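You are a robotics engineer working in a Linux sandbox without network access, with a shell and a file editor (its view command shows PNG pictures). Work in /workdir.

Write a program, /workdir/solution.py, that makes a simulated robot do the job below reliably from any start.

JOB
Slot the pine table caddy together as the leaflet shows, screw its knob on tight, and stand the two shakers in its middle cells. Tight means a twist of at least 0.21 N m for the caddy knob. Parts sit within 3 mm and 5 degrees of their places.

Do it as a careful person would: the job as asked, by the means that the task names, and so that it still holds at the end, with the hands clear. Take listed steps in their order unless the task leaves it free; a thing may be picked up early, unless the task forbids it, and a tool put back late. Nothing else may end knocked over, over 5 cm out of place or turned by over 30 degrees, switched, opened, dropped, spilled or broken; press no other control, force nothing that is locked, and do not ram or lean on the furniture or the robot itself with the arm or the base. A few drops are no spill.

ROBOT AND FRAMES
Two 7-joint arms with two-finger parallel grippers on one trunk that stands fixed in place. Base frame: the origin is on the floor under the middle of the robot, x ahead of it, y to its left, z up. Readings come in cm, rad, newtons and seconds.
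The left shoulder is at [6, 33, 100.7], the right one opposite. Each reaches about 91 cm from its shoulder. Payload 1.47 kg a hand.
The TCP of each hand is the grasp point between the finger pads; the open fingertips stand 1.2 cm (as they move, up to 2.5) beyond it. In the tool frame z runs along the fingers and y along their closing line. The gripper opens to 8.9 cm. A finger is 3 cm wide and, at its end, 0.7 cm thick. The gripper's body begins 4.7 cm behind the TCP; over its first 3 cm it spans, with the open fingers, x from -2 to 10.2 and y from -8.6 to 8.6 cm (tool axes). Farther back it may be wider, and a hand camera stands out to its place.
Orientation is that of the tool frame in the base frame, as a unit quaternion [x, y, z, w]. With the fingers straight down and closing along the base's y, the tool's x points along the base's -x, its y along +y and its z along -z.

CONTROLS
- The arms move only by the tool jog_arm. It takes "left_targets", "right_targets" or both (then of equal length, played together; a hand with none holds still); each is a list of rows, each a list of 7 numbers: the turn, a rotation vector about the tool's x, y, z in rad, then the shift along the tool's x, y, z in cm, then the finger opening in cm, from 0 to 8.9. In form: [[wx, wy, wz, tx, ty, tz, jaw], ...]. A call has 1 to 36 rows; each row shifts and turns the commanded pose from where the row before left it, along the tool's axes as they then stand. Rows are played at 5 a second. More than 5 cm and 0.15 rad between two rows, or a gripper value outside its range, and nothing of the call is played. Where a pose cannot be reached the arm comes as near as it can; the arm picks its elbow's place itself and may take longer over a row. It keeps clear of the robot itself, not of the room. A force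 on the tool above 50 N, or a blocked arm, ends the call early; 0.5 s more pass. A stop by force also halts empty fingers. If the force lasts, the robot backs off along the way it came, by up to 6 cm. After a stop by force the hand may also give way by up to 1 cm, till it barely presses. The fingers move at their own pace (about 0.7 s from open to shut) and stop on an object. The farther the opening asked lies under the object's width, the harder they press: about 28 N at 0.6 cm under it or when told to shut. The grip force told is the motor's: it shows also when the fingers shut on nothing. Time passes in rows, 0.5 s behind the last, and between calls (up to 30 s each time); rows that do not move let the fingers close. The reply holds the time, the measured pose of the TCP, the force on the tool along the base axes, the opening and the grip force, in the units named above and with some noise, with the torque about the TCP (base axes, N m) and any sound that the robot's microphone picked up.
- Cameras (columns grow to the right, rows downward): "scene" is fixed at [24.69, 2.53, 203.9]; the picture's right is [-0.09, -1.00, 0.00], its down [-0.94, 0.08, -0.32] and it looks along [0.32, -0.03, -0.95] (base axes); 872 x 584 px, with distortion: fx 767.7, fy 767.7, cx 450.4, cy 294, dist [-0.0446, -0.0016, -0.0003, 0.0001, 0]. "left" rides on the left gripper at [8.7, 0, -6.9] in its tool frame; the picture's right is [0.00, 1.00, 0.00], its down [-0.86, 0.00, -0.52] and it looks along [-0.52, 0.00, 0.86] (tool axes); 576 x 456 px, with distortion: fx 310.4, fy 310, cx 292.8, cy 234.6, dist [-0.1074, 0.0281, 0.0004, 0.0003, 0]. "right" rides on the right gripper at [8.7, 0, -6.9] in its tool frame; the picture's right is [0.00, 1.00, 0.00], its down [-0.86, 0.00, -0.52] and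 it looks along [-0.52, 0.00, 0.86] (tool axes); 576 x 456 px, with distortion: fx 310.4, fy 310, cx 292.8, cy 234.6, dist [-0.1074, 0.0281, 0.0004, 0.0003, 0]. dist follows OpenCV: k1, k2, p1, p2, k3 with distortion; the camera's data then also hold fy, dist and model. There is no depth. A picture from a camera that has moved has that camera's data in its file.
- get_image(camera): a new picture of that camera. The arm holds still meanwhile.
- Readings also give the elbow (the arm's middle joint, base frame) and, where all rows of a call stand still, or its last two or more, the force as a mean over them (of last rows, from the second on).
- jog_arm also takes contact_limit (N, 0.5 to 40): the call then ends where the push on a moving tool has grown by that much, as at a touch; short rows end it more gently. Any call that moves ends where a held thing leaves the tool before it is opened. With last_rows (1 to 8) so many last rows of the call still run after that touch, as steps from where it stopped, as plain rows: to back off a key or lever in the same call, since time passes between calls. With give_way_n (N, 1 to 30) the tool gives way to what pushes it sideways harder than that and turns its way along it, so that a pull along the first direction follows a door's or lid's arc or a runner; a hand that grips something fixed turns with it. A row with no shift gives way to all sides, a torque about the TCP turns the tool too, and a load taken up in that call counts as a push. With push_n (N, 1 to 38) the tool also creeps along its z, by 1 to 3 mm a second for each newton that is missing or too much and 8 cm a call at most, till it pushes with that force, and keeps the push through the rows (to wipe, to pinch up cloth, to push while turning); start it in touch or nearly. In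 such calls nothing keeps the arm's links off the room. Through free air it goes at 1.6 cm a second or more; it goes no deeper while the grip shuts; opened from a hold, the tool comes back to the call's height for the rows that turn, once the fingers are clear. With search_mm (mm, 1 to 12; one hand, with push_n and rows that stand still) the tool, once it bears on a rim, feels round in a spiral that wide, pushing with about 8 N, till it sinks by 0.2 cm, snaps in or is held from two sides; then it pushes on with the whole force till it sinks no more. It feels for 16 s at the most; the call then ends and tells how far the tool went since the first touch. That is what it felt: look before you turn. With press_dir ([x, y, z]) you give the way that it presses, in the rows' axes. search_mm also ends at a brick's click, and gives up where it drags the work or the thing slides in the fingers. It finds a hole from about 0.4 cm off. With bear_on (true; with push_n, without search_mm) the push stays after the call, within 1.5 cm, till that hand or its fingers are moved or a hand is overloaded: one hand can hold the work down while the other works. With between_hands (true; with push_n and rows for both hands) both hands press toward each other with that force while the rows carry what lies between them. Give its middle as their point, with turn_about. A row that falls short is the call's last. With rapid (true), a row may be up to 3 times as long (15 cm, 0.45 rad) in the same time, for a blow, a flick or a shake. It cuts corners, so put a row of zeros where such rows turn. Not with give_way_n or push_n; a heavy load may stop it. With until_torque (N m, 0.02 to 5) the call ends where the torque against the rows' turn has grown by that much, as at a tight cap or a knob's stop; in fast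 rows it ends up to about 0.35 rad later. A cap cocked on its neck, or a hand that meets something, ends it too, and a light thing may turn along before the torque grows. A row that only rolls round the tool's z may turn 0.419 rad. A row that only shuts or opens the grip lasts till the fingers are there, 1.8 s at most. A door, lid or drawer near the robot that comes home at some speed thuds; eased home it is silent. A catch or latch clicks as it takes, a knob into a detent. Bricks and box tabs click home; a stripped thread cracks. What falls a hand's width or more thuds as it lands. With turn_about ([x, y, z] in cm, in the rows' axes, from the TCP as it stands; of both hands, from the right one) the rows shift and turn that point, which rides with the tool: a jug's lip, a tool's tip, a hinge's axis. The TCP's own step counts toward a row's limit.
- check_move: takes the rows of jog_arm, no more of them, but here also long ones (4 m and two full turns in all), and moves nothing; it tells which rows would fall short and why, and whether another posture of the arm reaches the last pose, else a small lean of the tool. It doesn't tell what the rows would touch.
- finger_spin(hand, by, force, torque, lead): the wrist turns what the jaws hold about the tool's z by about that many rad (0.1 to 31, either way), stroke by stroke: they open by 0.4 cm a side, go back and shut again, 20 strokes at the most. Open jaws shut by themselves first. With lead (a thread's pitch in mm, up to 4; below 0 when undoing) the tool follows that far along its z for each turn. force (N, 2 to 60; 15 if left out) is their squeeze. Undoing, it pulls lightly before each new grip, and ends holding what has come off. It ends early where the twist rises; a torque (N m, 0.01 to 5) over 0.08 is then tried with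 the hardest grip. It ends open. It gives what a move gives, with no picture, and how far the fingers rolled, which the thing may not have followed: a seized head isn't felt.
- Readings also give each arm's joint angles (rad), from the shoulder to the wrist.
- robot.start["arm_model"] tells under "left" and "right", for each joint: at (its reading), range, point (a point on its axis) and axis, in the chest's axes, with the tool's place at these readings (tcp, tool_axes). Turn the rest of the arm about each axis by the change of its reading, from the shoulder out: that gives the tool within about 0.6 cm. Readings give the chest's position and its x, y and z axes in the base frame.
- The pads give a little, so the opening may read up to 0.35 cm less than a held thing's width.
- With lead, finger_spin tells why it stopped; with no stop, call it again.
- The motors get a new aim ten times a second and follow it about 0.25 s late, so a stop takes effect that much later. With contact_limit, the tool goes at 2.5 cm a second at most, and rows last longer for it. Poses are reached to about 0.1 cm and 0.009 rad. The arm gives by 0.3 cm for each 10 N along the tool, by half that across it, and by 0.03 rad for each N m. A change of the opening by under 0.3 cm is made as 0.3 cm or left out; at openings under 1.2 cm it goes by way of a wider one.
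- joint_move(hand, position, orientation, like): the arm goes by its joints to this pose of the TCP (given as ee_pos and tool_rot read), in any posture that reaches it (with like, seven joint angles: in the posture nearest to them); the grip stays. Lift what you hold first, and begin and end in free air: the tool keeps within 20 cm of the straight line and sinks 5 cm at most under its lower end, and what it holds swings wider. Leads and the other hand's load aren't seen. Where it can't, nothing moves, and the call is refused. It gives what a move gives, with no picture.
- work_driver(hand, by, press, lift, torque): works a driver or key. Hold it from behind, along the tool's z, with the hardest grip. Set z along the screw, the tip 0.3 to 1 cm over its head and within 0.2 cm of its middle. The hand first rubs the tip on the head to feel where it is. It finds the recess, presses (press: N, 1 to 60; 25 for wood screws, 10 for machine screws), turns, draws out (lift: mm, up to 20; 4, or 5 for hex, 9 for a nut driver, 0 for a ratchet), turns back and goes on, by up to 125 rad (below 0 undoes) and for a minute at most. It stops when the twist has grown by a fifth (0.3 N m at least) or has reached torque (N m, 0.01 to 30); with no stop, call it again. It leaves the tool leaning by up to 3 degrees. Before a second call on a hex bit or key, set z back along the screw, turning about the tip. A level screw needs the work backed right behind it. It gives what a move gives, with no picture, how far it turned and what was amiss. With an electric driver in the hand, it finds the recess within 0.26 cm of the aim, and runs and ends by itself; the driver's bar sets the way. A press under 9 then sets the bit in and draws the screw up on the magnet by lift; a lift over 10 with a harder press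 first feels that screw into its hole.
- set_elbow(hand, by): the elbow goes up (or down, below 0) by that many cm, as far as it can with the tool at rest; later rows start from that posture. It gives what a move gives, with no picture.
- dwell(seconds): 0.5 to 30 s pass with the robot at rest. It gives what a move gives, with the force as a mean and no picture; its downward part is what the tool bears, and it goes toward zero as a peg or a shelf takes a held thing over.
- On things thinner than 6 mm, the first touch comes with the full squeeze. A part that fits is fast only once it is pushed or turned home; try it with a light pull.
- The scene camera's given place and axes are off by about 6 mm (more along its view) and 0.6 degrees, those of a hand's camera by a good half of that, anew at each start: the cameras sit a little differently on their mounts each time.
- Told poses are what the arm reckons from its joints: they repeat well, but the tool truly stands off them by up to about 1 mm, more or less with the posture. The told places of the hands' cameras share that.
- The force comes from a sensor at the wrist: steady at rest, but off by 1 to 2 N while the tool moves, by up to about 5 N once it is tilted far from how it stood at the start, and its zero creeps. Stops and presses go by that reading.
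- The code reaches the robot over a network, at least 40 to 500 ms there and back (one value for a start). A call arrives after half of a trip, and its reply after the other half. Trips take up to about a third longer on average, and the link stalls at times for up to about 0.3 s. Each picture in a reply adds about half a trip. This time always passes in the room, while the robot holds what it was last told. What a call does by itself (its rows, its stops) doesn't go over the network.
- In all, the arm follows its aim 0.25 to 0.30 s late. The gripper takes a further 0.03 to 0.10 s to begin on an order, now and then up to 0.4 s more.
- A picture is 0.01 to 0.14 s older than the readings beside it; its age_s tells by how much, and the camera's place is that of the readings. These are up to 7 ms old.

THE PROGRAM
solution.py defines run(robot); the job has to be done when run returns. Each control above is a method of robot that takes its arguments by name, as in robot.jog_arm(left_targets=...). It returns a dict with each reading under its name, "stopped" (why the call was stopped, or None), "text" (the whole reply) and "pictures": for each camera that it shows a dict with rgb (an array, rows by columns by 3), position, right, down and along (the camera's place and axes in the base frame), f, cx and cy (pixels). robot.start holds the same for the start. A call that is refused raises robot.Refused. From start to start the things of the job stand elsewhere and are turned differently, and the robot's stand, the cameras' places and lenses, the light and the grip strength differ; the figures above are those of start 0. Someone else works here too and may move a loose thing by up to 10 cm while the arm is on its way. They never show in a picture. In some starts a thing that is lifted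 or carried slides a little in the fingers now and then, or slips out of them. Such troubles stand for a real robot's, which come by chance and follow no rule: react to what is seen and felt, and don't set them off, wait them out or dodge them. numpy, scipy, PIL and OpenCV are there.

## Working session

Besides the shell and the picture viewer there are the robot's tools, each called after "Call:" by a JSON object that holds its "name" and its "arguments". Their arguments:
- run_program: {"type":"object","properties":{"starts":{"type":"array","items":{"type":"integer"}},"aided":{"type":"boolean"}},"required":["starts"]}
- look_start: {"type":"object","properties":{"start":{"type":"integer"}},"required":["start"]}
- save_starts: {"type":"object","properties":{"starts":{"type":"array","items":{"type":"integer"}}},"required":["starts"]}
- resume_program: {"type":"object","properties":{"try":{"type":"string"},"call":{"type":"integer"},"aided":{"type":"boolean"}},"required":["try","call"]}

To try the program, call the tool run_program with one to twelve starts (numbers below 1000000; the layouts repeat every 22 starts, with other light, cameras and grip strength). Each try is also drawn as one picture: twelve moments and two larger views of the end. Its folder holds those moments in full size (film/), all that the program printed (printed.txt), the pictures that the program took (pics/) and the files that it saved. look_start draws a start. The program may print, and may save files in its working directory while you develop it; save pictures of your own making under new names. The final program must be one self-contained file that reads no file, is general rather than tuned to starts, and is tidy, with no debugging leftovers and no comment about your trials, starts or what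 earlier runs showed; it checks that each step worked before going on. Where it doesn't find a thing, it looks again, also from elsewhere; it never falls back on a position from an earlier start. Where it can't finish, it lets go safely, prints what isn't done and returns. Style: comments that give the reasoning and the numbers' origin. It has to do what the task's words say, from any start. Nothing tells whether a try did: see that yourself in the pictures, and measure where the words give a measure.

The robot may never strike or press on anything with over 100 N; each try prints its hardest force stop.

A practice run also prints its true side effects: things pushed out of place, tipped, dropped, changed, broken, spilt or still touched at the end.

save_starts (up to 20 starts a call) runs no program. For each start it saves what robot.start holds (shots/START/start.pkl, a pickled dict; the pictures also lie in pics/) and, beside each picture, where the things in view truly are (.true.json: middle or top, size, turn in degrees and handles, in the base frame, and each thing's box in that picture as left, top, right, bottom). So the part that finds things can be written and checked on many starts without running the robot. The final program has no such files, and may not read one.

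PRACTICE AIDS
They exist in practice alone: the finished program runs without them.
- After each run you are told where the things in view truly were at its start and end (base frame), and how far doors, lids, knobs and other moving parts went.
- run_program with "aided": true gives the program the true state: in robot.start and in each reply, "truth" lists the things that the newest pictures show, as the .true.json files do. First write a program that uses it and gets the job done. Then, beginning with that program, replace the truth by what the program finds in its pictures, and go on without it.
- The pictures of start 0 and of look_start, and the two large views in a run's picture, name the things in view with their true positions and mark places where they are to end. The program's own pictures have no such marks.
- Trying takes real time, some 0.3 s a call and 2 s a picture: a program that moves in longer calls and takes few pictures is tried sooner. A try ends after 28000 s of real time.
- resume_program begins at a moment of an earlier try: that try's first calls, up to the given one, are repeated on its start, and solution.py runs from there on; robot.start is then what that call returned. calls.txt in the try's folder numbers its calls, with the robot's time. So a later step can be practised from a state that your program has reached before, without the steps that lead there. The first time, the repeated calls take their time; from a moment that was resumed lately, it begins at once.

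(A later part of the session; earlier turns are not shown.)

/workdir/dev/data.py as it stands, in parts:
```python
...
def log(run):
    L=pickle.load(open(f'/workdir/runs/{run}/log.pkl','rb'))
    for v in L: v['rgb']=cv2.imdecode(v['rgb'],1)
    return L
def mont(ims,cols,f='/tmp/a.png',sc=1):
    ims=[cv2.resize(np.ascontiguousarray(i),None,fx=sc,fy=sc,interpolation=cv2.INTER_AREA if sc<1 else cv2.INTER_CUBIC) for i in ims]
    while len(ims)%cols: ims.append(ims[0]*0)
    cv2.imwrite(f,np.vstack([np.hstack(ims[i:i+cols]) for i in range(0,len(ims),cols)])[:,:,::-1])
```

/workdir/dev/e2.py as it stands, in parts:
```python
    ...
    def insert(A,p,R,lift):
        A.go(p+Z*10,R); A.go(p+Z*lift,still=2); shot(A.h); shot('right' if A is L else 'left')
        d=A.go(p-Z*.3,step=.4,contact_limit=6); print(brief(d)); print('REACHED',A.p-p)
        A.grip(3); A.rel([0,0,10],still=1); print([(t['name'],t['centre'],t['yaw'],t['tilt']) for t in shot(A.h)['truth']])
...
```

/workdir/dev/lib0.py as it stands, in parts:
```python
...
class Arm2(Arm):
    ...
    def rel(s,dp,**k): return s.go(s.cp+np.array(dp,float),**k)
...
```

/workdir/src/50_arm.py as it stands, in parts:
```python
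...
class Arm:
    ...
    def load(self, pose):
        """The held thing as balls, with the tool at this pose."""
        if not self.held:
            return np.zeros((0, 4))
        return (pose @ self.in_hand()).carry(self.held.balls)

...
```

```bash
cd /workdir; cat dev/lib0.py dev/vis.py dev/data.py dev/t1.py dev/t2.py dev/t3.py dev/e7.py dev/mont.py
```

```text
import numpy as np, cv2, pickle, time
from scipy.spatial.transform import Rotation as Rot
np.set_printoptions(precision=2,suppress=True,linewidth=160)
def rv(v): return Rot.from_rotvec(np.asarray(v,float)).as_matrix()
def tool(yaw=0,tilt=0,roll=0):
    y,t,r=np.radians([yaw,tilt,roll])
    return rv([0,0,y])@rv([r,0,0])@rv([0,-t,0])@np.diag([1.,-1,-1])
class Arm:
    def __init__(s,robot,hand):
        s.r=robot; s.h=hand; m=robot.start['arm_model'][hand]
        s.at=np.array(m['at']); s.rng=np.array(m['range']); s.c=np.array(robot.start['chest position'])
        s.pt=np.array(m['point'])+s.c; s.ax=np.array(m['axis']); s.ax/=np.linalg.norm(s.ax,axis=1)[:,None]
        s.tcp=np.array(m['tcp'])+s.c; s.R0=np.array(m['tool_axes']).T
        s.jaw=8.9; s.upd(robot.start)
    def upd(s,d):
        s.p=np.array(d[s.h+'_ee_pos']); s.R=Rot.from_quat(d[s.h+'_tool_rot']).as_matrix(); s.q=np.array(d[s.h+'_joint angles'])
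        s.F=np.array(d[s.h+'_wrist_force']); s.T=np.array(d[s.h+'_torque']); s.gap=d[s.h+'_finger_gap']; s.last=d
    def fk(s,q):
        R=np.eye(3); t=np.zeros(3); A=[];P=[]
        for i in range(7):
            A.append(R@s.ax[i]); P.append(R@s.pt[i]+t)
            r=rv(s.ax[i]*(q[i]-s.at[i])); t=t+R@(s.pt[i]-r@s.pt[i]); R=R@r
        p=R@s.tcp+t; A=np.array(A)
        return p,R@s.R0,np.vstack([np.cross(A,p-np.array(P)).T,A.T])
    def ik(s,p,R,q=None):
        q=np.array([0,.3,0,1.8,0,1.2,0.]) if q is None else q.copy()
        for i in range(80):
            a,b,J=s.fk(q); e=np.r_[p-a,30*Rot.from_matrix(R@b.T).as_rotvec()]; J[3:]*=30
            d=J.T@np.linalg.solve(J@J.T+4*np.eye(6),e)
            q=np.clip(q+d*min(1,.3/max(1e-9,abs(d).max())),s.rng[:,0],s.rng[:,1])
            if np.linalg.norm(e)<.01: break
        return q,np.linalg.norm(e)
    def jm(s,p,R):
        q,e=s.ik(np.array(p,float),R)
        d=s.r.joint_move(hand=s.h,position=list(map(float,p)),orientation=Rot.from_matrix(R).as_quat().tolist(),like=q.tolist()); s.upd(d); return d
    def rows(s,p,R,jaw,step=3.,turn=.12):
        w=Rot.from_matrix(s.R.T@R).as_rotvec(); dp=np.array(p)-s.p
        n=int(max(1,np.ceil(np.linalg.norm(dp)/step),np.ceil(np.linalg.norm(w)/turn)))
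        return [[*map(float,w/n),*map(float,(s.R@rv(w*i/n)).T@dp/n),float(jaw)] for i in range(n)]
    def jog(s,rows,**k):
        for i in range(0,len(rows),36):
            d=s.r.jog_arm(**{s.h+'_targets':rows[i:i+36]},**k); s.upd(d)
            if d['stopped']: print('STOP',s.h,d['stopped']); break
        return d
    def go(s,p,R=None,jaw=None,step=3.,**k):
        R=s.R if R is None else R
        if jaw is not None: s.jaw=jaw
        d=s.jog(s.rows(p,R,s.jaw,step),**k)
        print('go',s.h,np.array(p,float),'err',s.p-p,np.degrees(Rot.from_matrix(s.R@R.T).as_rotvec()),'F',s.F,'gap',s.gap,'t',d['time'])
        return d
    def grip(s,jaw):
        s.jaw=jaw; d=s.jog([[0,0,0,0,0,0,float(jaw)]]); print('grip',s.h,s.gap,d[s.h+'_gripper_force'],s.F); return d
    def cam_at(s,c,R):
        return np.array(c,float)-R@np.array([8.7,0,-6.9])
class Arm2(Arm):
    def __init__(s,robot,hand):
        super().__init__(robot,hand); s.sync()
    def sync(s): s.cp=s.p.copy(); s.cR=s.R.copy()
    def jm(s,p,R):
        d=super().jm(p,R); s.cp=np.array(p,float); s.cR=R; return d
    def rows(s,p,R,jaw,step=3.,turn=.12):
        w=Rot.from_matrix(s.cR.T@R).as_rotvec(); dp=np.array(p)-s.cp
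        n=int(max(1,np.ceil(np.linalg.norm(dp)/step),np.ceil(np.linalg.norm(w)/turn)))
        return [[*map(float,w/n),*map(float,(s.cR@rv(w*i/n)).T@dp/n),float(jaw)] for i in range(n)]
    def go(s,p,R=None,jaw=None,step=3.,still=0,**k):
        R=s.cR if R is None else R
        if jaw is not None: s.jaw=jaw
        d=s.jog(s.rows(p,R,s.jaw,step)+[[0,0,0,0,0,0,float(s.jaw)]]*still,**k)
        print('go',s.h,np.array(p,float),'err',s.p-p,np.degrees(Rot.from_matrix(s.R@R.T).as_rotvec()),'F',s.F,'T',s.T,'gap',s.gap,'t',d['time'])
        s.cp=np.array(p,float); s.cR=R
        if d['stopped']: s.sync()
        return d
    def rel(s,dp,**k): return s.go(s.cp+np.array(dp,float),**k)
def brief(d):
    return ' | '.join(l for l in d['text'].split('\n') if not any(l.startswith(x) for x in ('left_','right_','chest','time')))
import glob,sys,time
sys.path.insert(0,'/workdir/dev')
for f in sorted(glob.glob('/workdir/src/[1-9]*.py')): exec(compile(open(f).read(),f,'exec'))
from data import *
np.set_printoptions(precision=3,suppress=True,linewidth=160)
def mkview(v,mount):
    b=Body('hand',hand_shapes(round(v['gap'],1)),v['p'],v['R']); V=View(v,mount,[b]); V.d=v; return V
def overlay(V,bodies,others=(),sc=2,crop=None):
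    im=cv2.resize(V.rgb.astype('u1'),None,fx=sc,fy=sc,interpolation=cv2.INTER_CUBIC)
    e=Edges(V,bodies,others,4); a=e.agreement()
    for (u,v),x in zip(e.uv,a):
        cv2.circle(im,(int(((u+.5)*sc-.5)*16),int(((v+.5)*sc-.5)*16)),14,(0,0,255) if x>.4 else (255,0,255),-1,cv2.LINE_AA,4)
    if crop is not None:
        c=(V.project(np.array(crop[0],float))*sc).astype(int); w=crop[1]; im=np.pad(im,((w,w),(w,w),(0,0)))[max(c[1],0):max(c[1],0)+2*w,max(c[0],0):max(c[0],0)+2*w]
    return im
SH={'caddy floor':FLOOR,'side rail':SIDE_RAIL,'cross board':CROSS_BOARD,'middle rail':MIDDLE_RAIL,'green cutting board':MAT,'salt shaker':SHAKER,'pepper shaker':SHAKER}
def truth_bodies(ts):
    B=[];seen=set()
    for t in ts:
        k=(t['name'],tuple(np.round(t['centre'],0)))
        if t['name'] not in SH or k in seen or t['tilt']>5 or any(b.name==t['name'] and np.linalg.norm(b.t[:2]-t['centre'][:2])<1 for b in B): continue
        seen.add(k); g=t['name'].startswith('green')
        B.append(Body(t['name'],SH[t['name']],[*t['centre'][:2],t['foot_top_z'][1 if g else 0]],spin((t['yaw']+90*g)*DEG)))
    return B
import pickle,cv2,glob,numpy as np
def log(run):
    L=pickle.load(open(f'/workdir/runs/{run}/log.pkl','rb'))
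    for v in L: v['rgb']=cv2.imdecode(v['rgb'],1)
    return L
def mont(ims,cols,f='/tmp/a.png',sc=1):
    ims=[cv2.resize(np.ascontiguousarray(i),None,fx=sc,fy=sc,interpolation=cv2.INTER_AREA if sc<1 else cv2.INTER_CUBIC) for i in ims]
    while len(ims)%cols: ims.append(ims[0]*0)
    cv2.imwrite(f,np.vstack([np.hstack(ims[i:i+cols]) for i in range(0,len(ims),cols)])[:,:,::-1])
exec(open('/workdir/dev/vis.py').read())
def calib(run,verbose=True):
    L=log(run); mounts={'left':Frame(),'right':Frame()}
    Vs=[mkview(v,mounts[v['hand']]) for v in L]
    B=truth_bodies(sum([v['truth'] for v in L],[])); T=[Frame(b.t,b.R) for b in B]
    use=[b for b in B if 'shaker' not in b.name]
    t=time.time()
    for V in Vs:
        sweep([V],use,B,V.slack,{2:(1.2,.3),3:(.05,.005),4:(.05,.005)},24)
        q=fit([V],use,B,{V.slack:vec(1,1,1,.03,.03,.03)},(3,1.5))
    free={m:vec(.5,.5,.5,.01,.01,.01) for m in mounts.values()}
    free.update({V.slack:vec(.06,.06,.06,.0015,.0015,.0015) for V in Vs})
    free.update({b:vec(.5,.5,.3,0,0,.03) for b in use})
    q=fit(Vs,use,B,free,(1.5,))
    for V in Vs: V.slack.put(Frame())
    q=fit(Vs,use,B,free,(2,1.2,.8))
    if verbose:
        print(run,'%.1fs'%(time.time()-t),*[(h,m.t,rotvec(m.R)/DEG) for h,m in mounts.items()])
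        print('  slack rms',np.sqrt(np.mean([V.slack.offset_from(Frame())**2 for V in Vs],0))/[1,1,1,DEG,DEG,DEG],'floor',(B[0].t-T[0].t),'mean',np.mean([b.t-t0.t for b,t0 in zip(B,T) if 'rail' in b.name or 'cross' in b.name],0))
    return Vs,B
def rectify(V,F,ur,vr,s):
    a=np.arange(ur[0],ur[1],1/s); b=np.arange(vr[1],vr[0],-1/s); A,Bv=np.meshgrid(a,b)
    uv=V.project(F.out(np.stack([A,Bv,0*A],-1))).astype('f4'); im=cv2.remap(V.rgb.astype('u1'),uv[...,0],uv[...,1],cv2.INTER_CUBIC)
    for x in range(int(np.ceil(ur[0])),int(ur[1])+1):
        X=int(round((x-ur[0])*s)); cv2.putText(im,str(x),(X-5,12),0,.4,(0,255,255),1)
        for y in range(int(np.ceil(vr[0])),int(vr[1])+1):
            Y=int(round((vr[1]-y)*s)); cv2.drawMarker(im,(X,Y),(255,0,255),0,5)
            if x==int(np.ceil(ur[0])): cv2.putText(im,str(y),(2,Y+4),0,.4,(0,255,255),1)
    return im
def facing(V,c,axis):
    n=V.camera().t-c; n=unit(n-axis*(n@axis)); return Frame(c,np.array([axis,np.cross(n,axis),n]).T)
if __name__=='__main__':
    R={}
    for s in (0,1,2,5,9,11,17,18,21): R[s]=calib(f'005_start{s}')
    pickle.dump({s:([(V.mount.t,V.mount.R,V.slack.t,V.slack.R) for V in r[0]],[(b.name,b.t,b.R) for b in r[1]]) for s,r in R.items()},open('/workdir/dev/cal005.pkl','wb'))
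__name__='x'; exec(open('/workdir/dev/t1.py').read())
CAL=pickle.load(open('/workdir/dev/cal005.pkl','rb'))
def loadcal(s):
    Vs=[mkview(v,Frame(c[0],c[1])) for v,c in zip(log(f'005_start{s}'),CAL[s][0])]
    for V,c in zip(Vs,CAL[s][0]): V.slack.put(Frame(c[2],c[3]))
    return Vs,[Body(n,SH[n],t,R) for n,t,R in CAL[s][1]]
def lathe_truth(Vs,B,name):
    t=[t for V in Vs for t in V.d['truth'] if t['name']==name][0]; c=np.array(t['centre']); use=[V for V in Vs if V.d['tag']==name]
    H=t['size'][2]; best=None
    for yaw in (np.arange(0,360,10) if t['tilt']>5 else [0]):
        R=spin(yaw*DEG)@rot(EY*t['tilt']*DEG); b=Body(name,KNOB if 'knob' in name else SHAKER,c-R[:,2]*H/2,R)
        q=fit(use,[b],B,{},(1,))[b]
        if best is None or q[0]>best[0]: best=(q[0],b)
    b=best[1]; o=[x for x in B if x.name!=name]; q=fit(use,[b],o,{b:vec(.3,.3,.3,.1,.1,0)*([1]*6 if t['tilt']>5 else [1,1,1,0,0,0])})[b]
    return b,use,o,q,c
exec(open('/workdir/dev/vis.py').read())
CAL=pickle.load(open('/workdir/dev/cal005.pkl','rb'))
for s in [int(a) for a in sys.argv[1:]] or CAL:
    L=log(f'005_start{s}'); m={'left':Frame(),'right':Frame()}; Vs=[mkview(v,m[v['hand']]) for v in L[:10]]
    T={}
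    for v in L:
        for t in v['truth']: T[t['name']]=t
    S=Scene(); t0=time.time(); out=[s,S.find_mat(Vs[:2])]
    def rep(b,n,q):
        t=T.get(n); 
        return '%s q%.2f %s'%(n.split()[0]+n.split()[1][0],q,(b.middle()-t['centre'])[:2].round(1) if t else '?')+(' lean%.0f/%d'%(lean(b)/DEG,t['tilt']) if is_turned(b) else '')
    out.append((S.mat.middle()-T['green cutting board']['centre']).round(1))
    for b,n in ((S.floor,'caddy floor'),(S.long_rack,'long board rack'),(S.short_rack,'short board rack')):
        out.append(rep(b,n,S.find(b,Vs[:2])))
    for h,i in (('left',0),('right',1)): m[h].put(Frame(*CAL[s][0][i][:2]))
    t1=time.time()
    for b,n in ((S.shakers[0],'salt shaker'),(S.shakers[1],'pepper shaker'),(S.knob,'caddy knob')):
        out.append(rep(b,n,S.find(b,Vs[:2],Vs[2:4]+Vs[6:8])))
    print(*out,'%.0f+%.0fs'%(t1-t0,time.time()-t1),flush=True)
def run(robot):
    L=Arm2(robot,'left'); Rr=Arm2(robot,'right')
    def tr():
        T=[t for t in robot.get_image(camera='right')['truth'] if any(n in t['name'] for n in ('knob','floor'))]
        return [(t['centre'][2],t['yaw']) for t in T]
    L.jaw=4.5
    L.jog([[0,0,-.4,0,0,0,4.5]]*10)
    R=tool(91,55); p=np.array([62.25,9.7-9.6,84.0])
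    Rr.go(p+[0,-3,4],R,jaw=4); Rr.go(p,step=2); Rr.grip(0); print(tr())
    yaw=lambda: round(np.degrees(np.arctan2(L.R[1,0],L.R[0,0])),1)
    def turn(step,n,jaw=0.,lead=0.,**k):
        a=yaw(); d=L.jog([[0,0,step,0,0,step*lead/6.283,jaw]]*n,**k); print('turn',step,n,k,a,'->',yaw(),'T',L.T[2],'F',L.F,d['stopped'] and d['stopped'][:90],tr() if jaw==0 else '')
    for i in range(4):
        L.grip(0); turn(.36,8,0.,.1); L.grip(4.5); L.jog([[0,0,-.36,0,0,0,4.5]]*8)
    def re(dz=0): L.grip(4.5); L.sync(); n=int((135-yaw())/20); L.jog([[0,0,-.35,0,0,0,4.5]]*n+[[0,0,0,0,0,dz,4.5]]); L.grip(0)
    L.grip(0); turn(.1,4); turn(.1,4,until_torque=.25); turn(.1,4,until_torque=.25); turn(.1,4,until_torque=.25); turn(.1,4,until_torque=.25)
    re(); turn(.1,10,until_torque=.25); turn(.3,4,until_torque=.25)
    re(1.5); turn(.1,10,until_torque=.3); turn(-.1,4)
    re(-3); turn(.1,10,until_torque=.3); turn(-.1,4)
    re(4.6); turn(.1,10,until_torque=.3); turn(-.1,4)
import sys
from PIL import Image, ImageDraw
out,cols,sc=sys.argv[1],int(sys.argv[2]),float(sys.argv[3]); fs=sys.argv[4:]
ims=[Image.open(f).convert('RGB') for f in fs]
w,h=int(ims[0].width*sc),int(ims[0].height*sc)
M=Image.new('RGB',(w*cols,h*((len(fs)+cols-1)//cols)))
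for i,(im,f) in enumerate(zip(ims,fs)):
    im=im.resize((w,h),Image.LANCZOS); ImageDraw.Draw(im).text((3,3),f.split('/')[-1] if 'runs' not in f else f.split('/')[1][:12]+' '+f.split('/')[-1],fill=(255,255,0)); M.paste(im,((i%cols)*w,(i//cols)*h))
M.save(out)
```

View /workdir/start0/pics/000_scene.png

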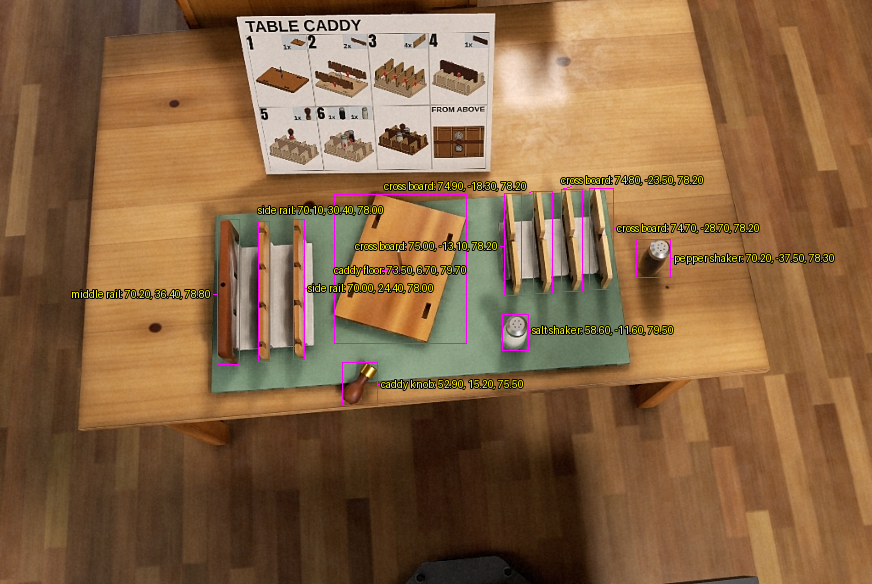

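```bash
cd /workdir; python -c "
import json,pickle
print(json.dumps(json.load(open('shots/0/pics/000_scene.true.json')))[:3500])
d=pickle.load(open('shots/0/start.pkl','rb'))
print(d.keys()); print(d['arm_model']); print({k:(v if k!='rgb' else v.shape) for k,v in d['pictures']['scene'].items()})
"; ls shots/0 shots/0/pics; ls runs/014_start12 runs/014_start12/pics | head -30
```

```text
{"time_s": 0.0, "things": [{"name": "caddy floor", "centre": [73.5, 6.7, 79.7], "size": [24.0, 17.0, 10.1], "yaw": -21.0, "tilt": 0, "foot_top_z": [74.7, 84.8], "box": [334, 194, 466, 343]}, {"name": "side rail", "centre": [70.1, 30.4, 78.0], "size": [24.0, 0.8, 5.6], "yaw": -1.0, "tilt": 0, "foot_top_z": [75.2, 80.8], "box": [258, 221, 269, 361]}, {"name": "side rail", "centre": [70.0, 24.4, 78.0], "size": [24.0, 0.8, 5.6], "yaw": -1.0, "tilt": 0, "foot_top_z": [75.2, 80.8], "box": [293, 219, 304, 359]}, {"name": "cross board", "centre": [75.0, -13.1, 78.2], "size": [17.0, 0.8, 6.0], "yaw": -1.0, "tilt": 0, "foot_top_z": [75.2, 81.2], "box": [504, 193, 521, 295]}, {"name": "cross board", "centre": [74.9, -18.3, 78.2], "size": [17.0, 0.8, 6.0], "yaw": -1.0, "tilt": 0, "foot_top_z": [75.2, 81.2], "box": [533, 191, 552, 293]}, {"name": "cross board", "centre": [74.8, -23.5, 78.2], "size": [17.0, 0.8, 6.0], "yaw": -1.0, "tilt": 0, "foot_top_z": [75.2, 81.2], "box": [561, 189, 582, 291]}, {"name": "cross board", "centre": [74.7, -28.7, 78.2], "size": [17.0, 0.8, 6.0], "yaw": -1.0, "tilt": 0, "foot_top_z": [75.2, 81.2], "box": [589, 188, 613, 289]}, {"name": "middle rail", "centre": [70.2, 36.4, 78.8], "size": [24.0, 1.4, 7.2], "yaw": -1.0, "tilt": 0, "foot_top_z": [75.2, 82.4], "box": [217, 219, 239, 364]}, {"name": "salt shaker", "centre": [58.6, -11.6, 79.5], "size": [4.0, 4.0, 9.6], "yaw":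 143.0, "tilt": 0, "foot_top_z": [74.7, 84.3], "box": [502, 314, 528, 350]}, {"name": "pepper shaker", "centre": [70.2, -37.5, 78.3], "size": [4.0, 4.0, 9.6], "yaw": 163.0, "tilt": 0, "foot_top_z": [73.5, 83.1], "box": [636, 239, 670, 277]}, {"name": "caddy knob", "centre": [52.9, 15.2, 75.5], "size": [3.1, 3.1, 7.2], "yaw": 176.0, "tilt": 101, "foot_top_z": [73.1, 78.0], "box": [342, 362, 377, 405]}]}
dict_keys(['stopped', 'text', 'time', 'left_ee_pos', 'left_tool_rot', 'left_wrist_force', 'left_torque', 'left_finger_gap', 'left_gripper_force', 'left_joint angles', 'left_elbow', 'right_ee_pos', 'right_tool_rot', 'right_wrist_force', 'right_torque', 'right_finger_gap', 'right_gripper_force', 'right_joint angles', 'right_elbow', 'chest position', 'chest axes', 'pictures', 'arm_model'])
{'left': {'at': [-0.60266, 0.13701, -0.148, 1.7661, 0.02077, 1.24215, 2.38726], 'range': [[-3.05433, 3.05433], [-2.02458, 2.05949], [-3.05433, 3.05433], [-0.05236, 3.15905], [-3.05433, 3.05433], [-1.65806, 3.10669], [-3.05433, 3.05433]], 'point': [[6.0, 33.0, 0.0], [6.0, 33.0, 0.0], [9.3, 35.27, 29.03], [13.09, 38.82, 28.32], [38.6, 62.66, 24.52], [38.6, 62.66, 24.52], [44.11, 67.86, 14.81]], 'axis': [[0.0, 0.0, -1.0], [-0.5668, 0.8238, 0.0], [-0.1125, -0.0774, -0.9906], [-0.681, 0.732, 0.0201], [-0.688, -0.649, 0.3247], [-0.6861, 0.7275, 0.0005], [0.0019, 0.001, 1.0]], 'slides': [False, False, False, False, False, False, False], 'tcp': [44.08, 67.85, -0.17], 'tool_axes': [[-1.0, -0.0018, 0.0019], [-0.0018, 1.0, -0.001], [-0.0019, -0.001, -1.0]]}, 'right': {'at': [-0.70145, -0.26738, -0.05061, 2.03697, -0.01222, 1.37043, 2.3932], 'range': [[-3.05433, 3.05433], [-2.02458, 2.05949], [-3.05433, 3.05433], [-0.05236, 3.15905], [-3.05433, 3.05433], [-1.65806, 3.10669], [-3.05433, 3.05433]], 'point':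 [[6.0, -33.0, 0.0], [6.0, -33.0, 0.0], [0.09, -28.0, 28.26], [3.78, -31.47, 29.64], [29.45, -55.42, 30.46], [29.45, -55.42, 30.46], [35.04, -60.58, 20.77]], 'axis': [[0.0, 0.0, 1.0], [0.6453, 0.7639, 0.0], [-0.2018, 0.1705, 0.9645], [0.6818, 0.7314, 0.0134], [0.7188, -0.6665, -0.1979], [0.6801, 0.7331, 0.0014], [0.0017, 0.0002, -1.0]], 'slides': [False, False, False, False, False, False, False], 'tcp': [35.06, -60.58, 5.79], 'tool_axes': [[-1.0, -0.0005, -0.0017], [-0.0005, 1.0, 0.0002], [0.0017, 0.0002, -1.0]]}}
{'position': array([ 24.69,   2.53, 203.9 ]), 'right': array([-0.0872, -0.9962,  0.    ]), 'down': array([-0.9432,  0.0826, -0.3217]), 'along': array([ 0.3205, -0.0281, -0.9468]), 'f': 767.7, 'cx': 450.4, 'cy': 294.0, 'fy': 767.7, 'dist': array([-0.0446, -0.0016, -0.0003,  0.0001,  0.    ]), 'model': 'radial', 'age_s': 0.091, 'rgb': (584, 872, 3)}
shots/0:
pics
start.pkl

shots/0/pics:
000_left.json
000_left.png
000_left.true.json
000_right.json
000_right.png
000_right.true.json
000_scene.json
000_scene.png
000_scene.true.json
runs/014_start12:
calls.txt
film
film.png
pics
printed.txt
solution.py

runs/014_start12/pics:
224_right.json
224_right.png
229_right.json
229_right.png
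232_right.json
232_right.png
237_right.json
237_right.png
243_right.json
243_right.png
248_right.json
248_right.png
253_right.json
253_right.png
255_right.json
255_right.png
258_right.json
258_right.png
260_right.json
260_right.png
262_right.json
```

```bash
cd /workdir; python - <<'E'
import json,glob,pickle,numpy as np
for s in range(22):
    T={}
    for f in glob.glob(f'shots/{s}/pics/*.true.json'):
        for t in json.load(open(f))['things']:
            T.setdefault(t['name'],[]); 
            if not any(np.allclose(t['centre'],u['centre'],atol=.5) for u in T[t['name']]): T[t['name']].append(t)
    g=lambda n:T.get(n,[None])[0]
    fm=lambda t:'-' if t is None else '(%5.1f %5.1f %4.1f y%4d t%3d)'%(*t['centre'],t['yaw'],t['tilt'])
    m=g('middle rail')
    d=pickle.load(open(f'shots/{s}/start.pkl','rb'))
    print('%2d'%s,'yb %5.1f x %4.1f'%(m['centre'][1]-32,m['centre'][0]) if m else '?','F',fm(g('caddy floor')),'K',fm(g('caddy knob')),'S',fm(g('salt shaker')),'P',fm(g('pepper shaker')),np.round(d['left_ee_pos']),np.round(d['right_ee_pos']))
E
```

```text
 0 yb   4.4 x 70.2 F ( 73.5   6.7 79.7 y -21 t  0) K ( 52.9  15.2 75.5 y 176 t101) S ( 58.6 -11.6 79.5 y 143 t  0) P ( 70.2 -37.5 78.3 y 163 t  0) [ 44.  68. 101.] [ 35. -61. 106.]
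 1 yb   1.6 x 69.5 F ( 71.9   3.8 79.7 y  85 t  0) K ( 50.6 -10.6 74.9 y-158 t 87) S ( 63.3 -14.8 79.5 y   9 t  0) P ( 68.2 -43.0 75.4 y-152 t 92) [ 38.  57. 110.] [ 39. -25. 110.]
 2 yb   7.7 x 69.9 F ( 64.4  13.8 79.7 y 172 t  0) K ( 52.6  -4.3 75.5 y 147 t100) S ( 61.0  -0.8 79.5 y -84 t  0) P ( 61.0 -14.0 79.5 y-178 t  0) [ 35.  61. 104.] [ 42. -18. 108.]
 3 yb  -0.4 x 69.1 F ( 74.1  -0.4 79.7 y -90 t  0) K ( 57.7 -27.0 76.1 y  -4 t 86) S ( 60.1 -12.6 79.5 y 130 t  0) P ( 56.0 -35.5 79.5 y 107 t  0) [ 44.  13. 106.] [ 37. -28. 112.]
 4 yb   7.2 x 67.7 F ( 72.8   7.3 79.7 y -90 t  0) K ( 55.9  11.9 76.1 y 155 t 86) S ( 58.7  -3.4 79.5 y 159 t  0) P ( 58.9 -26.8 79.5 y-164 t  0) [ 43.  17. 104.] [ 35. -18. 112.]
 5 yb  12.8 x 69.0 F ( 75.2  17.7 79.7 y  -8 t  0) K ( 51.9 -30.1 74.9 y -42 t 86) S ( 70.4   3.3 79.5 y-150 t  0) P ( 55.1  -0.9 79.5 y 167 t  0) [ 36.  15. 108.] [ 36. -16. 110.]
 6 yb   9.0 x 69.0 F ( 70.5   6.8 79.7 y  -9 t  0) K ( 52.3   1.9 75.5 y-178 t100) S ( 59.0 -11.0 79.5 y -90 t  0) P ( 66.4 -30.2 78.3 y 167 t  0) [ 43.  17. 104.] [ 35. -61. 107.]
 7 yb   9.3 x 69.8 F ( 71.7  13.5 79.7 y  -2 t  0) K ( 62.3 -24.9 76.1 y -60 t 85) S ( 59.2  -5.8 79.5 y -11 t  0) P ( 62.4 -18.9 79.5 y  83 t  0) [ 36.  60. 105.] [ 35. -17. 110.]
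 8 yb   0.0 x 69.8 F ( 74.2  -0.1 79.7 y -91 t  0) K ( 54.0  -6.5 76.1 y  84 t 86) S ( 58.8 -19.8 79.5 y -91 t  0) P ( 61.7 -40.7 78.3 y-105 t  0) [ 38.   8. 109.] [ 32. -64. 107.]
 9 yb  12.8 x 69.3 F ( 74.2  12.8 79.7 y -90 t  0) K ( 58.2  26.0 76.1 y  17 t 86) S ( 59.2  10.2 79.5 y  98 t  0) P ( 53.6  -6.4 79.5 y  98 t  0) [ 31.  64. 110.] [ 39. -56. 112.]
10 yb  14.5 x 70.0 F ( 74.1  14.4 79.7 y -92 t  0) K ( 55.6  17.7 76.1 y 120 t 86) S ( 60.7  -1.7 79.5 y  11 t  0) P ( 57.9 -10.2 79.5 y 121 t  0) [ 32.  63. 113.] [ 38. -57. 106.]
11 yb   6.4 x 69.2 F ( 68.3  11.6 79.7 y 177 t  0) K ( 56.6 -29.9 75.5 y-119 t101) S ( 62.2  -7.5 79.5 y-170 t  0) P ( 63.9 -32.4 78.3 y  50 t  0) [ 46.  66. 108.] [ 41. -21. 105.]
12 yb   9.0 x 69.0 F ( 74.0   9.0 79.7 y -90 t  0) K ( 56.3 -23.6 76.1 y 118 t 86) S ( 59.7  -1.4 79.5 y-142 t  0) P ( 65.7 -30.5 78.3 y -33 t  0) [ 37.  12. 108.] [ 34. -61. 111.]
13 yb   9.4 x 69.1 F ( 73.4   9.3 79.7 y -91 t  0) K ( 54.9  -3.8 76.1 y 107 t 86) S ( 58.0   5.4 79.5 y 166 t  0) P ( 57.7 -24.9 79.5 y  37 t  0) [ 35.  61. 113.] [ 45. -67. 104.]
14 yb   9.0 x 69.0 F ( 65.8   9.3 79.7 y -87 t  0) K ( 51.3 -18.5 75.6 y-140 t101) S ( 59.0 -11.0 79.5 y -90 t  0) P ( 59.0 -26.2 79.5 y  46 t  0) [ 44.  13. 105.] [ 40. -23. 110.]
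15 yb  -3.2 x 68.5 F ( 74.2  -3.1 79.7 y -89 t  0) K ( 55.4  -4.3 76.1 y  61 t 86) S ( 58.5 -18.0 79.5 y-137 t  0) P ( 61.4 -41.5 78.3 y   4 t  0) [ 39.   7. 109.] [ 38. -27. 112.]
16 yb   6.9 x 70.6 F ( 73.4   8.0 79.7 y  86 t  0) K ( 56.2  11.0 76.1 y-134 t 86) S ( 61.5 -11.2 79.5 y-173 t  0) P ( 53.5 -24.7 79.5 y-129 t  0) [ 36.  14. 108.] [ 42. -19. 107.]
17 yb   9.2 x 71.3 F ( 74.8  14.3 79.7 y  -7 t  0) K ( 58.3  19.7 76.1 y  57 t 86) S ( 60.8   0.3 79.5 y  65 t  0) P ( 77.0 -33.1 78.3 y 103 t  0) [ 33.  63. 110.] [ 47. -65. 111.]
18 yb   8.1 x 71.3 F ( 65.3   3.2 79.7 y  -1 t  0) K ( 61.9 -26.9 76.1 y   9 t 86) S ( 59.4 -11.5 79.5 y -92 t  0) P ( 54.1 -20.5 79.5 y-145 t  0) [ 47.  64. 112.] [ 40. -23. 105.]
19 yb   9.0 x 69.0 F ( 74.0   9.0 79.7 y -90 t  0) K ( 57.8  23.2 76.1 y -96 t 86) S ( 59.9  -6.2 79.5 y  47 t  0) P ( 53.4 -22.6 79.5 y-137 t  0) [ 34.  62. 110.] [ 46. -66. 109.]
20 yb   8.8 x 69.2 F ( 65.5   9.0 79.7 y -12 t  0) K ( 56.7  25.0 76.1 y   0 t 86) S ( 61.4 -11.3 79.5 y -94 t  0) P ( 53.3 -25.7 79.5 y-125 t  0) [ 34.  62. 110.] [ 45. -66. 107.]
21 yb   9.5 x 68.3 F ( 74.4   9.9 79.7 y   6 t  0) K ( 53.0 -20.0 76.1 y 174 t 85) S ( 59.3  -3.9 79.5 y 171 t  0) P ( 57.1 -25.8 79.5 y  12 t  0) [ 44.  15. 103.] [ 35. -17. 114.]
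```

```bash
cd /workdir; python - <<'E'
import sys; sys.path.insert(0,'dev')
from data import *
L=log('005_start18'); print(L[0].keys()); print(L[0]['truth'][:20])
mont([v['rgb'] for v in L[:12]],4,'/tmp/a.png',0.6)
E
cat runs/014_start12/calls.txt | tail -5; head -c 1500 runs/014_start12/printed.txt
```

```text
dict_keys(['position', 'right', 'down', 'along', 'f', 'cx', 'cy', 'fy', 'dist', 'model', 'age_s', 'rgb', 'hand', 'tag', 'truth', 'p', 'R', 'gap', 'keys'])
[{'name': 'caddy floor', 'centre': [65.3, 3.2, 79.7], 'size': [24.0, 17.0, 10.1], 'yaw': -1.0, 'tilt': 0, 'foot_top_z': [74.7, 84.8]}, {'name': 'side rail', 'centre': [71.1, 34.1, 78.0], 'size': [24.0, 0.8, 5.6], 'yaw': -2.0, 'tilt': 0, 'foot_top_z': [75.2, 80.8]}, {'name': 'side rail', 'centre': [70.9, 28.1, 78.0], 'size': [24.0, 0.8, 5.6], 'yaw': -2.0, 'tilt': 0, 'foot_top_z': [75.2, 80.8]}, {'name': 'cross board', 'centre': [75.0, -9.5, 78.2], 'size': [17.0, 0.8, 6.0], 'yaw': -2.0, 'tilt': 0, 'foot_top_z': [75.2, 81.2]}, {'name': 'cross board', 'centre': [74.8, -14.7, 78.2], 'size': [17.0, 0.8, 6.0], 'yaw': -2.0, 'tilt': 0, 'foot_top_z': [75.2, 81.2]}, {'name': 'cross board', 'centre': [74.6, -19.9, 78.2], 'size': [17.0, 0.8, 6.0], 'yaw': -2.0, 'tilt': 0, 'foot_top_z': [75.2, 81.2]}, {'name': 'cross board', 'centre': [74.4, -25.1, 78.2], 'size': [17.0, 0.8, 6.0], 'yaw': -2.0, 'tilt': 0, 'foot_top_z': [75.2, 81.2]}, {'name': 'middle rail', 'centre': [71.3, 40.1, 78.8], 'size': [24.0, 1.4, 7.2], 'yaw': -2.0, 'tilt': 0, 'foot_top_z': [75.2, 82.4]}, {'name': 'salt shaker', 'centre': [59.4, -11.5, 79.5], 'size': [4.0, 4.0, 9.6], 'yaw': -92.0, 'tilt': 0, 'foot_top_z': [74.7, 84.3]}, {'name': 'pepper shaker', 'centre': [54.1, -20.5, 79.5], 'size': [4.0, 4.0, 9.6], 'yaw': -145.0, 'tilt': 0, 'foot_top_z': [74.7, 84.3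]}, {'name': 'caddy knob', 'centre': [61.9, -26.9, 76.1], 'size': [3.1, 3.1, 7.2], 'yaw': 9.0, 'tilt': 86, 'foot_top_z': [74.3, 77.9]}, {'name': 'long board rack', 'centre': [71.1, 34.1, 75.7], 'size': [15.6, 19.0, 2.1], 'yaw': -92.0, 'tilt': 0, 'foot_top_z': [74.7, 76.8]}, {'name': 'short board rack', 'centre': [74.7, -17.3, 75.7], 'size': [19.2, 11.0, 2.1], 'yaw': -92.0, 'tilt': 0, 'foot_top_z': [74.7, 76.8]}, {'name': 'green cutting board', 'centre': [70.1, 8.1, 74.1], 'size': [72.0, 33.0, 1.2], 'yaw': -92.0, 'tilt': 0, 'foot_top_z': [73.5, 74.7]}]
239 524.6 s jog_arm
240 526.5 s jog_arm
241 526.8 s get_image
242 528.5 s jog_arm
243 528.8 s get_image
go right [62.25 -2.9  88.  ] err [ 0.    0.04 -0.03] [-0.1   0.24 -0.05] F [ 0.1 -0.1 -0.9] T [ 0.12  0.01 -0.01] gap 4.0 t 449.3
go right [62.25  0.1  84.  ] err [ 0.01 -0.02 -0.02] [-0.06  0.06 -0.06] F [ 0.1 -0.7 -1.1] T [0.19 0.   0.  ] gap 4.0 t 450.7
grip right 1.41 27.9 [ 0.4 -0.2 -1.1]
[(79.7, -90.0), (87.1, 130.0)]
grip left 3.07 27.9 [-0.4  0.  -0.1]
turn 0.36 8 {} 133.8 -> -31.0 T 0.0 F [-1.   2.  -0.5] None [(79.7, -90.0), (87.0, -35.0)]
grip left 4.51 0.1 [-0.3  0.4 -0.6]
grip left 3.04 27.6 [-0.3  0.   0. ]
turn 0.36 8 {} 134.1 -> -31.3 T 0.04 F [-0.3  0.3  2.5] None [(79.7, -90.0), (87.0, 159.0)]
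grip left 4.51 0.1 [-0.2  0.4 -0.5]
grip left 3.04 28.4 [-0.2 -1.4 -0.1]
turn 0.36 8 {} 133.9 -> -31.1 T -0.01 F [-0.3  1.  -0.5] None [(79.7, -90.0), (86.9, -6.0)]
grip left 4.51 0.0 [-0.3  0.4 -0.3]
grip left 3.07 28.4 [0.  0.9 0.2]
turn 0.36 8 {} 134.1 -> -31.1 T 0.03 F [-0.5  0.9  0.1] None [(79.7, -90.0), (86.9, -171.0)]
grip left 4.51 0.0 [ 0.   0.4 -0.1]
grip left 3.07 28.1 [ 0.   0.1 -0.3]
turn 0.1 4 {} 133.8 -> 111.3 T 0.11 F [ 0.7  0.4 -0.4] None [(79.7, -90.0), (86.9, 167.0)]
turn 0.1 4 {'until_torque': 0.25} 111.3 -> 88.5 T 0.14 F [ 0.9  1.4 -0.1] None [(79.7, -90.0), (86.9, 149.0)]
turn 0.1 4 {'until_torque': 0.25} 88.5 -> 65.6 T 0.19 F [1.2 0.1 0.1] None [(79.7, -90.0), (86.9, 130.0)]
STOP left stopped in row 3 (left hand): the torque grew by the amount asked; the commanded pose is now the measured one
turn 0.1 4 {'until_torque': 0.25} 65.6 -> 52.4 T -0.1
```

View /tmp/a.png

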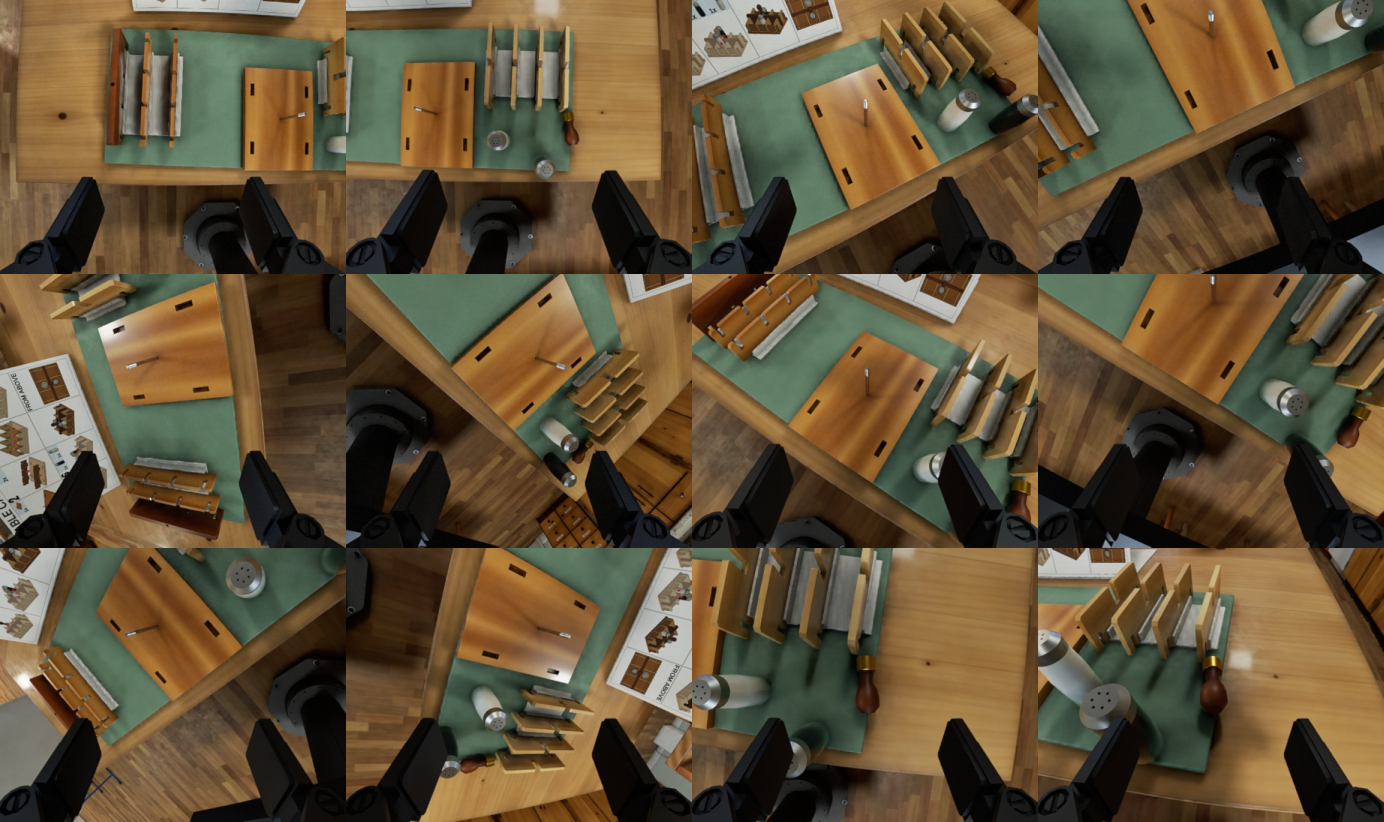

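```bash
cd /workdir; cat dev/e2.py dev/e3.py | head -90; python -c "
import cv2,numpy as np
im=cv2.imread('start0/pics/000_scene.png')[10:180,235:500]
cv2.imwrite('/tmp/b.png',cv2.resize(im,None,fx=4,fy=4,interpolation=cv2.INTER_CUBIC))"
```

```text
def run(robot):
    L=Arm2(robot,'left'); Rr=Arm2(robot,'right')
    def shot(c):
        return robot.get_image(camera=c)
    def truth(name,c='scene'):
        return [t for t in shot(c)['truth'] if t['name']==name]
    L.jm([55,35,100],tool(0,20)); Rr.jm([55,-25,100],tool(0,20))
    Rr.go([59.7,-1.4,95],tool(0,0),jaw=6,still=2); shot('right'); Rr.go([59.7,-1.4,83.5],still=2); Rr.grip(0); Rr.rel([0,0,2]); Rr.go([55,-14,85.5]); Rr.rel([0,0,-2.3],step=.5,contact_limit=3); Rr.grip(6); Rr.rel([0,0,12]); Rr.go([55,-25,100],tool(0,20))
    L.go([74,9,95],tool(-20,20),jaw=3); L.go([74,9,82],step=2,still=2); L.grip(0); L.rel([0,0,1.5]); L.go([62.5,10,83.5],still=2); L.rel([0,0,-1.8],step=.5,contact_limit=4); L.grip(3); L.rel([0,0,12])
    L.go([62,10,95],tool(0,31),jaw=8.9,still=2); f=truth('caddy floor','left')[0]; print(f)
    for yaw,t,p in [(-60,31,[62,10,95]),(-120,20,[60,12,93]),(60,20,[60,12,93]),(0,0,[66,10,93])]:
        L.go(p,tool(yaw,t),still=2); shot('left')
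    c=np.array([*f['centre'][:2],0]); fy=f['yaw']; u=rv([0,0,np.radians(fy)])[:,0]; v=rv([0,0,np.radians(fy)])[:,1]; Z=np.array([0,0,1.])
    def insert(A,p,R,lift):
        A.go(p+Z*10,R); A.go(p+Z*lift,still=2); shot(A.h); shot('right' if A is L else 'left')
        d=A.go(p-Z*.3,step=.4,contact_limit=6); print(brief(d)); print('REACHED',A.p-p)
        A.grip(3); A.rel([0,0,10],still=1); print([(t['name'],t['centre'],t['yaw'],t['tilt']) for t in shot(A.h)['truth']])
    for y,s in [(29,1),(35,-1)]:
        L.go([69,y,92],tool(0,20),jaw=3.5); L.go([69,y,80.3],step=2,still=2); L.grip(0); L.go([69,y,90.5])
        insert(L,c+s*6.8*v+Z*(80.3-.4),tool(fy,20),1.8)
    L.go([55,35,100],tool(0,20))
    for y,s in [(-8.4,-10.2),(-13.6,-3.4),(-18.8,3.4),(-24,10.2)]:
        Rr.go([74.5,y,92],tool(0,28),jaw=3.5); Rr.go([74.5,y,80.7],step=2,still=2); Rr.grip(0); Rr.go([74.5,y,91.5])
        insert(Rr,c+s*u+Z*(80.7+.6),tool(fy+90,28),5.3)
    Rr.go([55,-25,100],tool(0,20))
    L.go([69,41,92],tool(0,20),jaw=3.5); L.go([69,41,81.7],step=2,still=2); L.grip(0); L.go([69,41,93])
    p=c+Z*(81.7+.6); L.go(p+Z*11,tool(fy,20)); insert(L,p,tool(fy,20),9.6)
    L.go([62,10,98],tool(0,31),jaw=8.9,still=2); shot('left')
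    L.go([55,35,100],tool(0,20))
    k=truth('caddy knob')[0]; print(k)
    for yaw,t,p in [(0,31,[55,-23.6,88]),(-62,0,[56,-23.6,88]),(-62,-10,[56,-23.6,84]),(-120,10,[56,-23.6,86])]:
        Rr.go(p,tool(yaw,t),jaw=8.9,still=2); shot('right')
def run(robot):
    import builtins; pr=builtins.print; globals()['print']=lambda *a,**k:None
    L=Arm2(robot,'left'); Rr=Arm2(robot,'right'); log=[]
    def shot(A,tag):
        d=robot.get_image(camera=A.h); p=dict(d['pictures'][A.h]); p.update(hand=A.h,tag=tag,truth=d['truth'],p=A.p,R=A.R,gap=A.gap,keys=list(d.keys())); 
        p['rgb']=cv2.imencode('.png',p['rgb'])[1]; log.append(p); return d['truth']
    T={}
    def aim(A,target,yaw,tilt,dist,tag):
        R=tool(yaw,tilt); c=np.array(target)-dist*(R@np.array([-.515,0,.857])); A.go(A.cam_at(c,R),R,step=4,still=2); return shot(A,tag)
    L.jm(L.cam_at([60,28,118],tool(0,31)),tool(0,31)); Rr.jm(Rr.cam_at([60,-16,118],tool(0,31)),tool(0,31))
    for A in (L,Rr):
        A.go(A.cp,still=2)
        for t in shot(A,'survey'): T[t['name']]=t
    f=np.array(T['caddy floor']['centre']); f[2]=76
    for A,s,home in ((L,1,[50,40,105]),(Rr,-1,[50,-40,105])):
        (Rr if A is L else L).go([50,-s*40,105],tool(0,20),step=4)
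        az=np.degrees(np.arctan2(f[1]-33*s,f[0]-6)); e=rv([0,0,np.radians(az)])[:,0]
        c=f-e*14; c[2]=96
        for yaw,tilt in ((0,50),(0,15),(-80,15),(80,15)):
            A.go(c+(np.array([0,0,3]) if yaw else 0),tool(az+yaw,tilt) if not yaw else tool(az,25)@rv([0,0,-np.radians(yaw)]),step=4,still=2); shot(A,'cal')
        A.go(c,tool(az,25),step=4)
    for n in ('caddy knob','pepper shaker','salt shaker'):
        if n not in T: pr('missing',n); continue
        c=np.array(T[n]['centre']); A,s=(L,1) if c[1]>8 else (Rr,-1)
        (Rr if A is L else L).go([50,-s*40,105],tool(0,20),step=4)
        az=np.degrees(np.arctan2(c[1]-33*s,c[0]-6))
        aim(A,c,az,31,25,n); aim(A,c,az,65,23,n)
    pickle.dump(log,open('log.pkl','wb'))
```

```bash
cd /workdir
time python dev/t3.py
```

```text
0 True [-0.1 -0.   0.2] caddyf q0.62 [-0.2 -0.3] longb q0.63 [-0.1 -0. ] shortb q0.64 [-0.3 -0.4] salts q0.76 [-0.   0.1] lean0/0 peppers q0.63 [ 0.1 -0.1] lean0/0 caddyk q0.68 [0. 0.] lean101/101 9+15s
1 True [ 0.  -0.5 -0.1] caddyf q0.46 [-0.1 -0.1] longb q0.54 [-0.2 -0.3] shortb q0.62 [-0.1 -0.1] salts q0.71 [ 0. -0.] lean0/0 peppers q0.73 [0.  0.3] lean93/92 caddyk q0.54 [0.1 0. ] lean86/87 10+14s
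2 True [0.2 0.1 0.6] caddyf q0.52 [0.4 0.3] longb q0.66 [-0.   0.5] shortb q0.59 [ 0.2 -0.1] salts q0.74 [ 0.1 -0.1] lean0/0 peppers q0.59 [ 0.1 -0.1] lean0/0 caddyk q0.64 [ 0.  -0.1] lean101/100 11+14s
5 True [-0.   1.1 -0. ] caddyf q0.76 [0.2 0.1] longb q0.67 [-0.1  0.3] shortb q0.65 [-0. -0.] salts q0.68 [-0. -0.] lean0/0 peppers q0.00 [-55.1   0.9] lean0/0 caddyk q0.74 [0.1 0.2] lean90/86 9+14s
9 True [-0.3  0.1 -1.1] caddyf q0.52 [-0.5 -0. ] longb q0.70 [-0.2 -0.3] shortb q0.39 [-0.5  0.4] salts q0.70 [-0.1  0.1] lean0/0 peppers q0.42 [-0.2  0. ] lean0/0 caddyk q0.00 [-58.2 -26. ] lean0/86 9+13s
11 True [ 0.1 -0.3  0.1] caddyf q0.62 [ 0.1 -0.1] longb q0.60 [ 0.1 -0.2] shortb q0.69 [-0.1  0.4] salts q0.72 [0. 0.] lean0/0 peppers q0.00 [-63.9  32.4] lean0/0 caddyk q0.71 [ 0.1 -0. ] lean101/101 10+15s
17 True [-0.3  0.5 -0.5] caddyf q0.75 [-0.2  0.3] longb q0.65 [-0.5  0.4] shortb q0.61 [-0.4  0.5] salts q0.76 [-0. -0.] lean0/0 peppers q0.00 [-77.   33.1] lean0/0 caddyk q0.00 [-58.3 -19.7] lean0/86 8+15s
18 True [0.  0.5 1.6] caddyf q0.00 [-65.3  -3.2] longb q0.35 [-0.6  0.1] shortb q0.58 [0.5 0.2] salts q0.76 [-0.  -0.1] lean0/0 peppers q0.63 [ 0.  -0.1] lean0/0 caddyk q0.75 [ 0.1 -0. ] lean87/86 10+14s
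21 True [0.2 0.  0.2] caddyf q0.76 [ 0.3 -0.1] longb q0.70 [0.3 0. ] shortb q0.64 [ 0.2 -0.1] salts q0.73 [0. 0.] lean0/0 peppers q0.58 [ 0.1 -0.1] lean0/0 caddyk q0.00 [-53.  20.] lean0/85 9+14s
real	3m36.773s
user	3m36.453s
sys	0m16.814s
```

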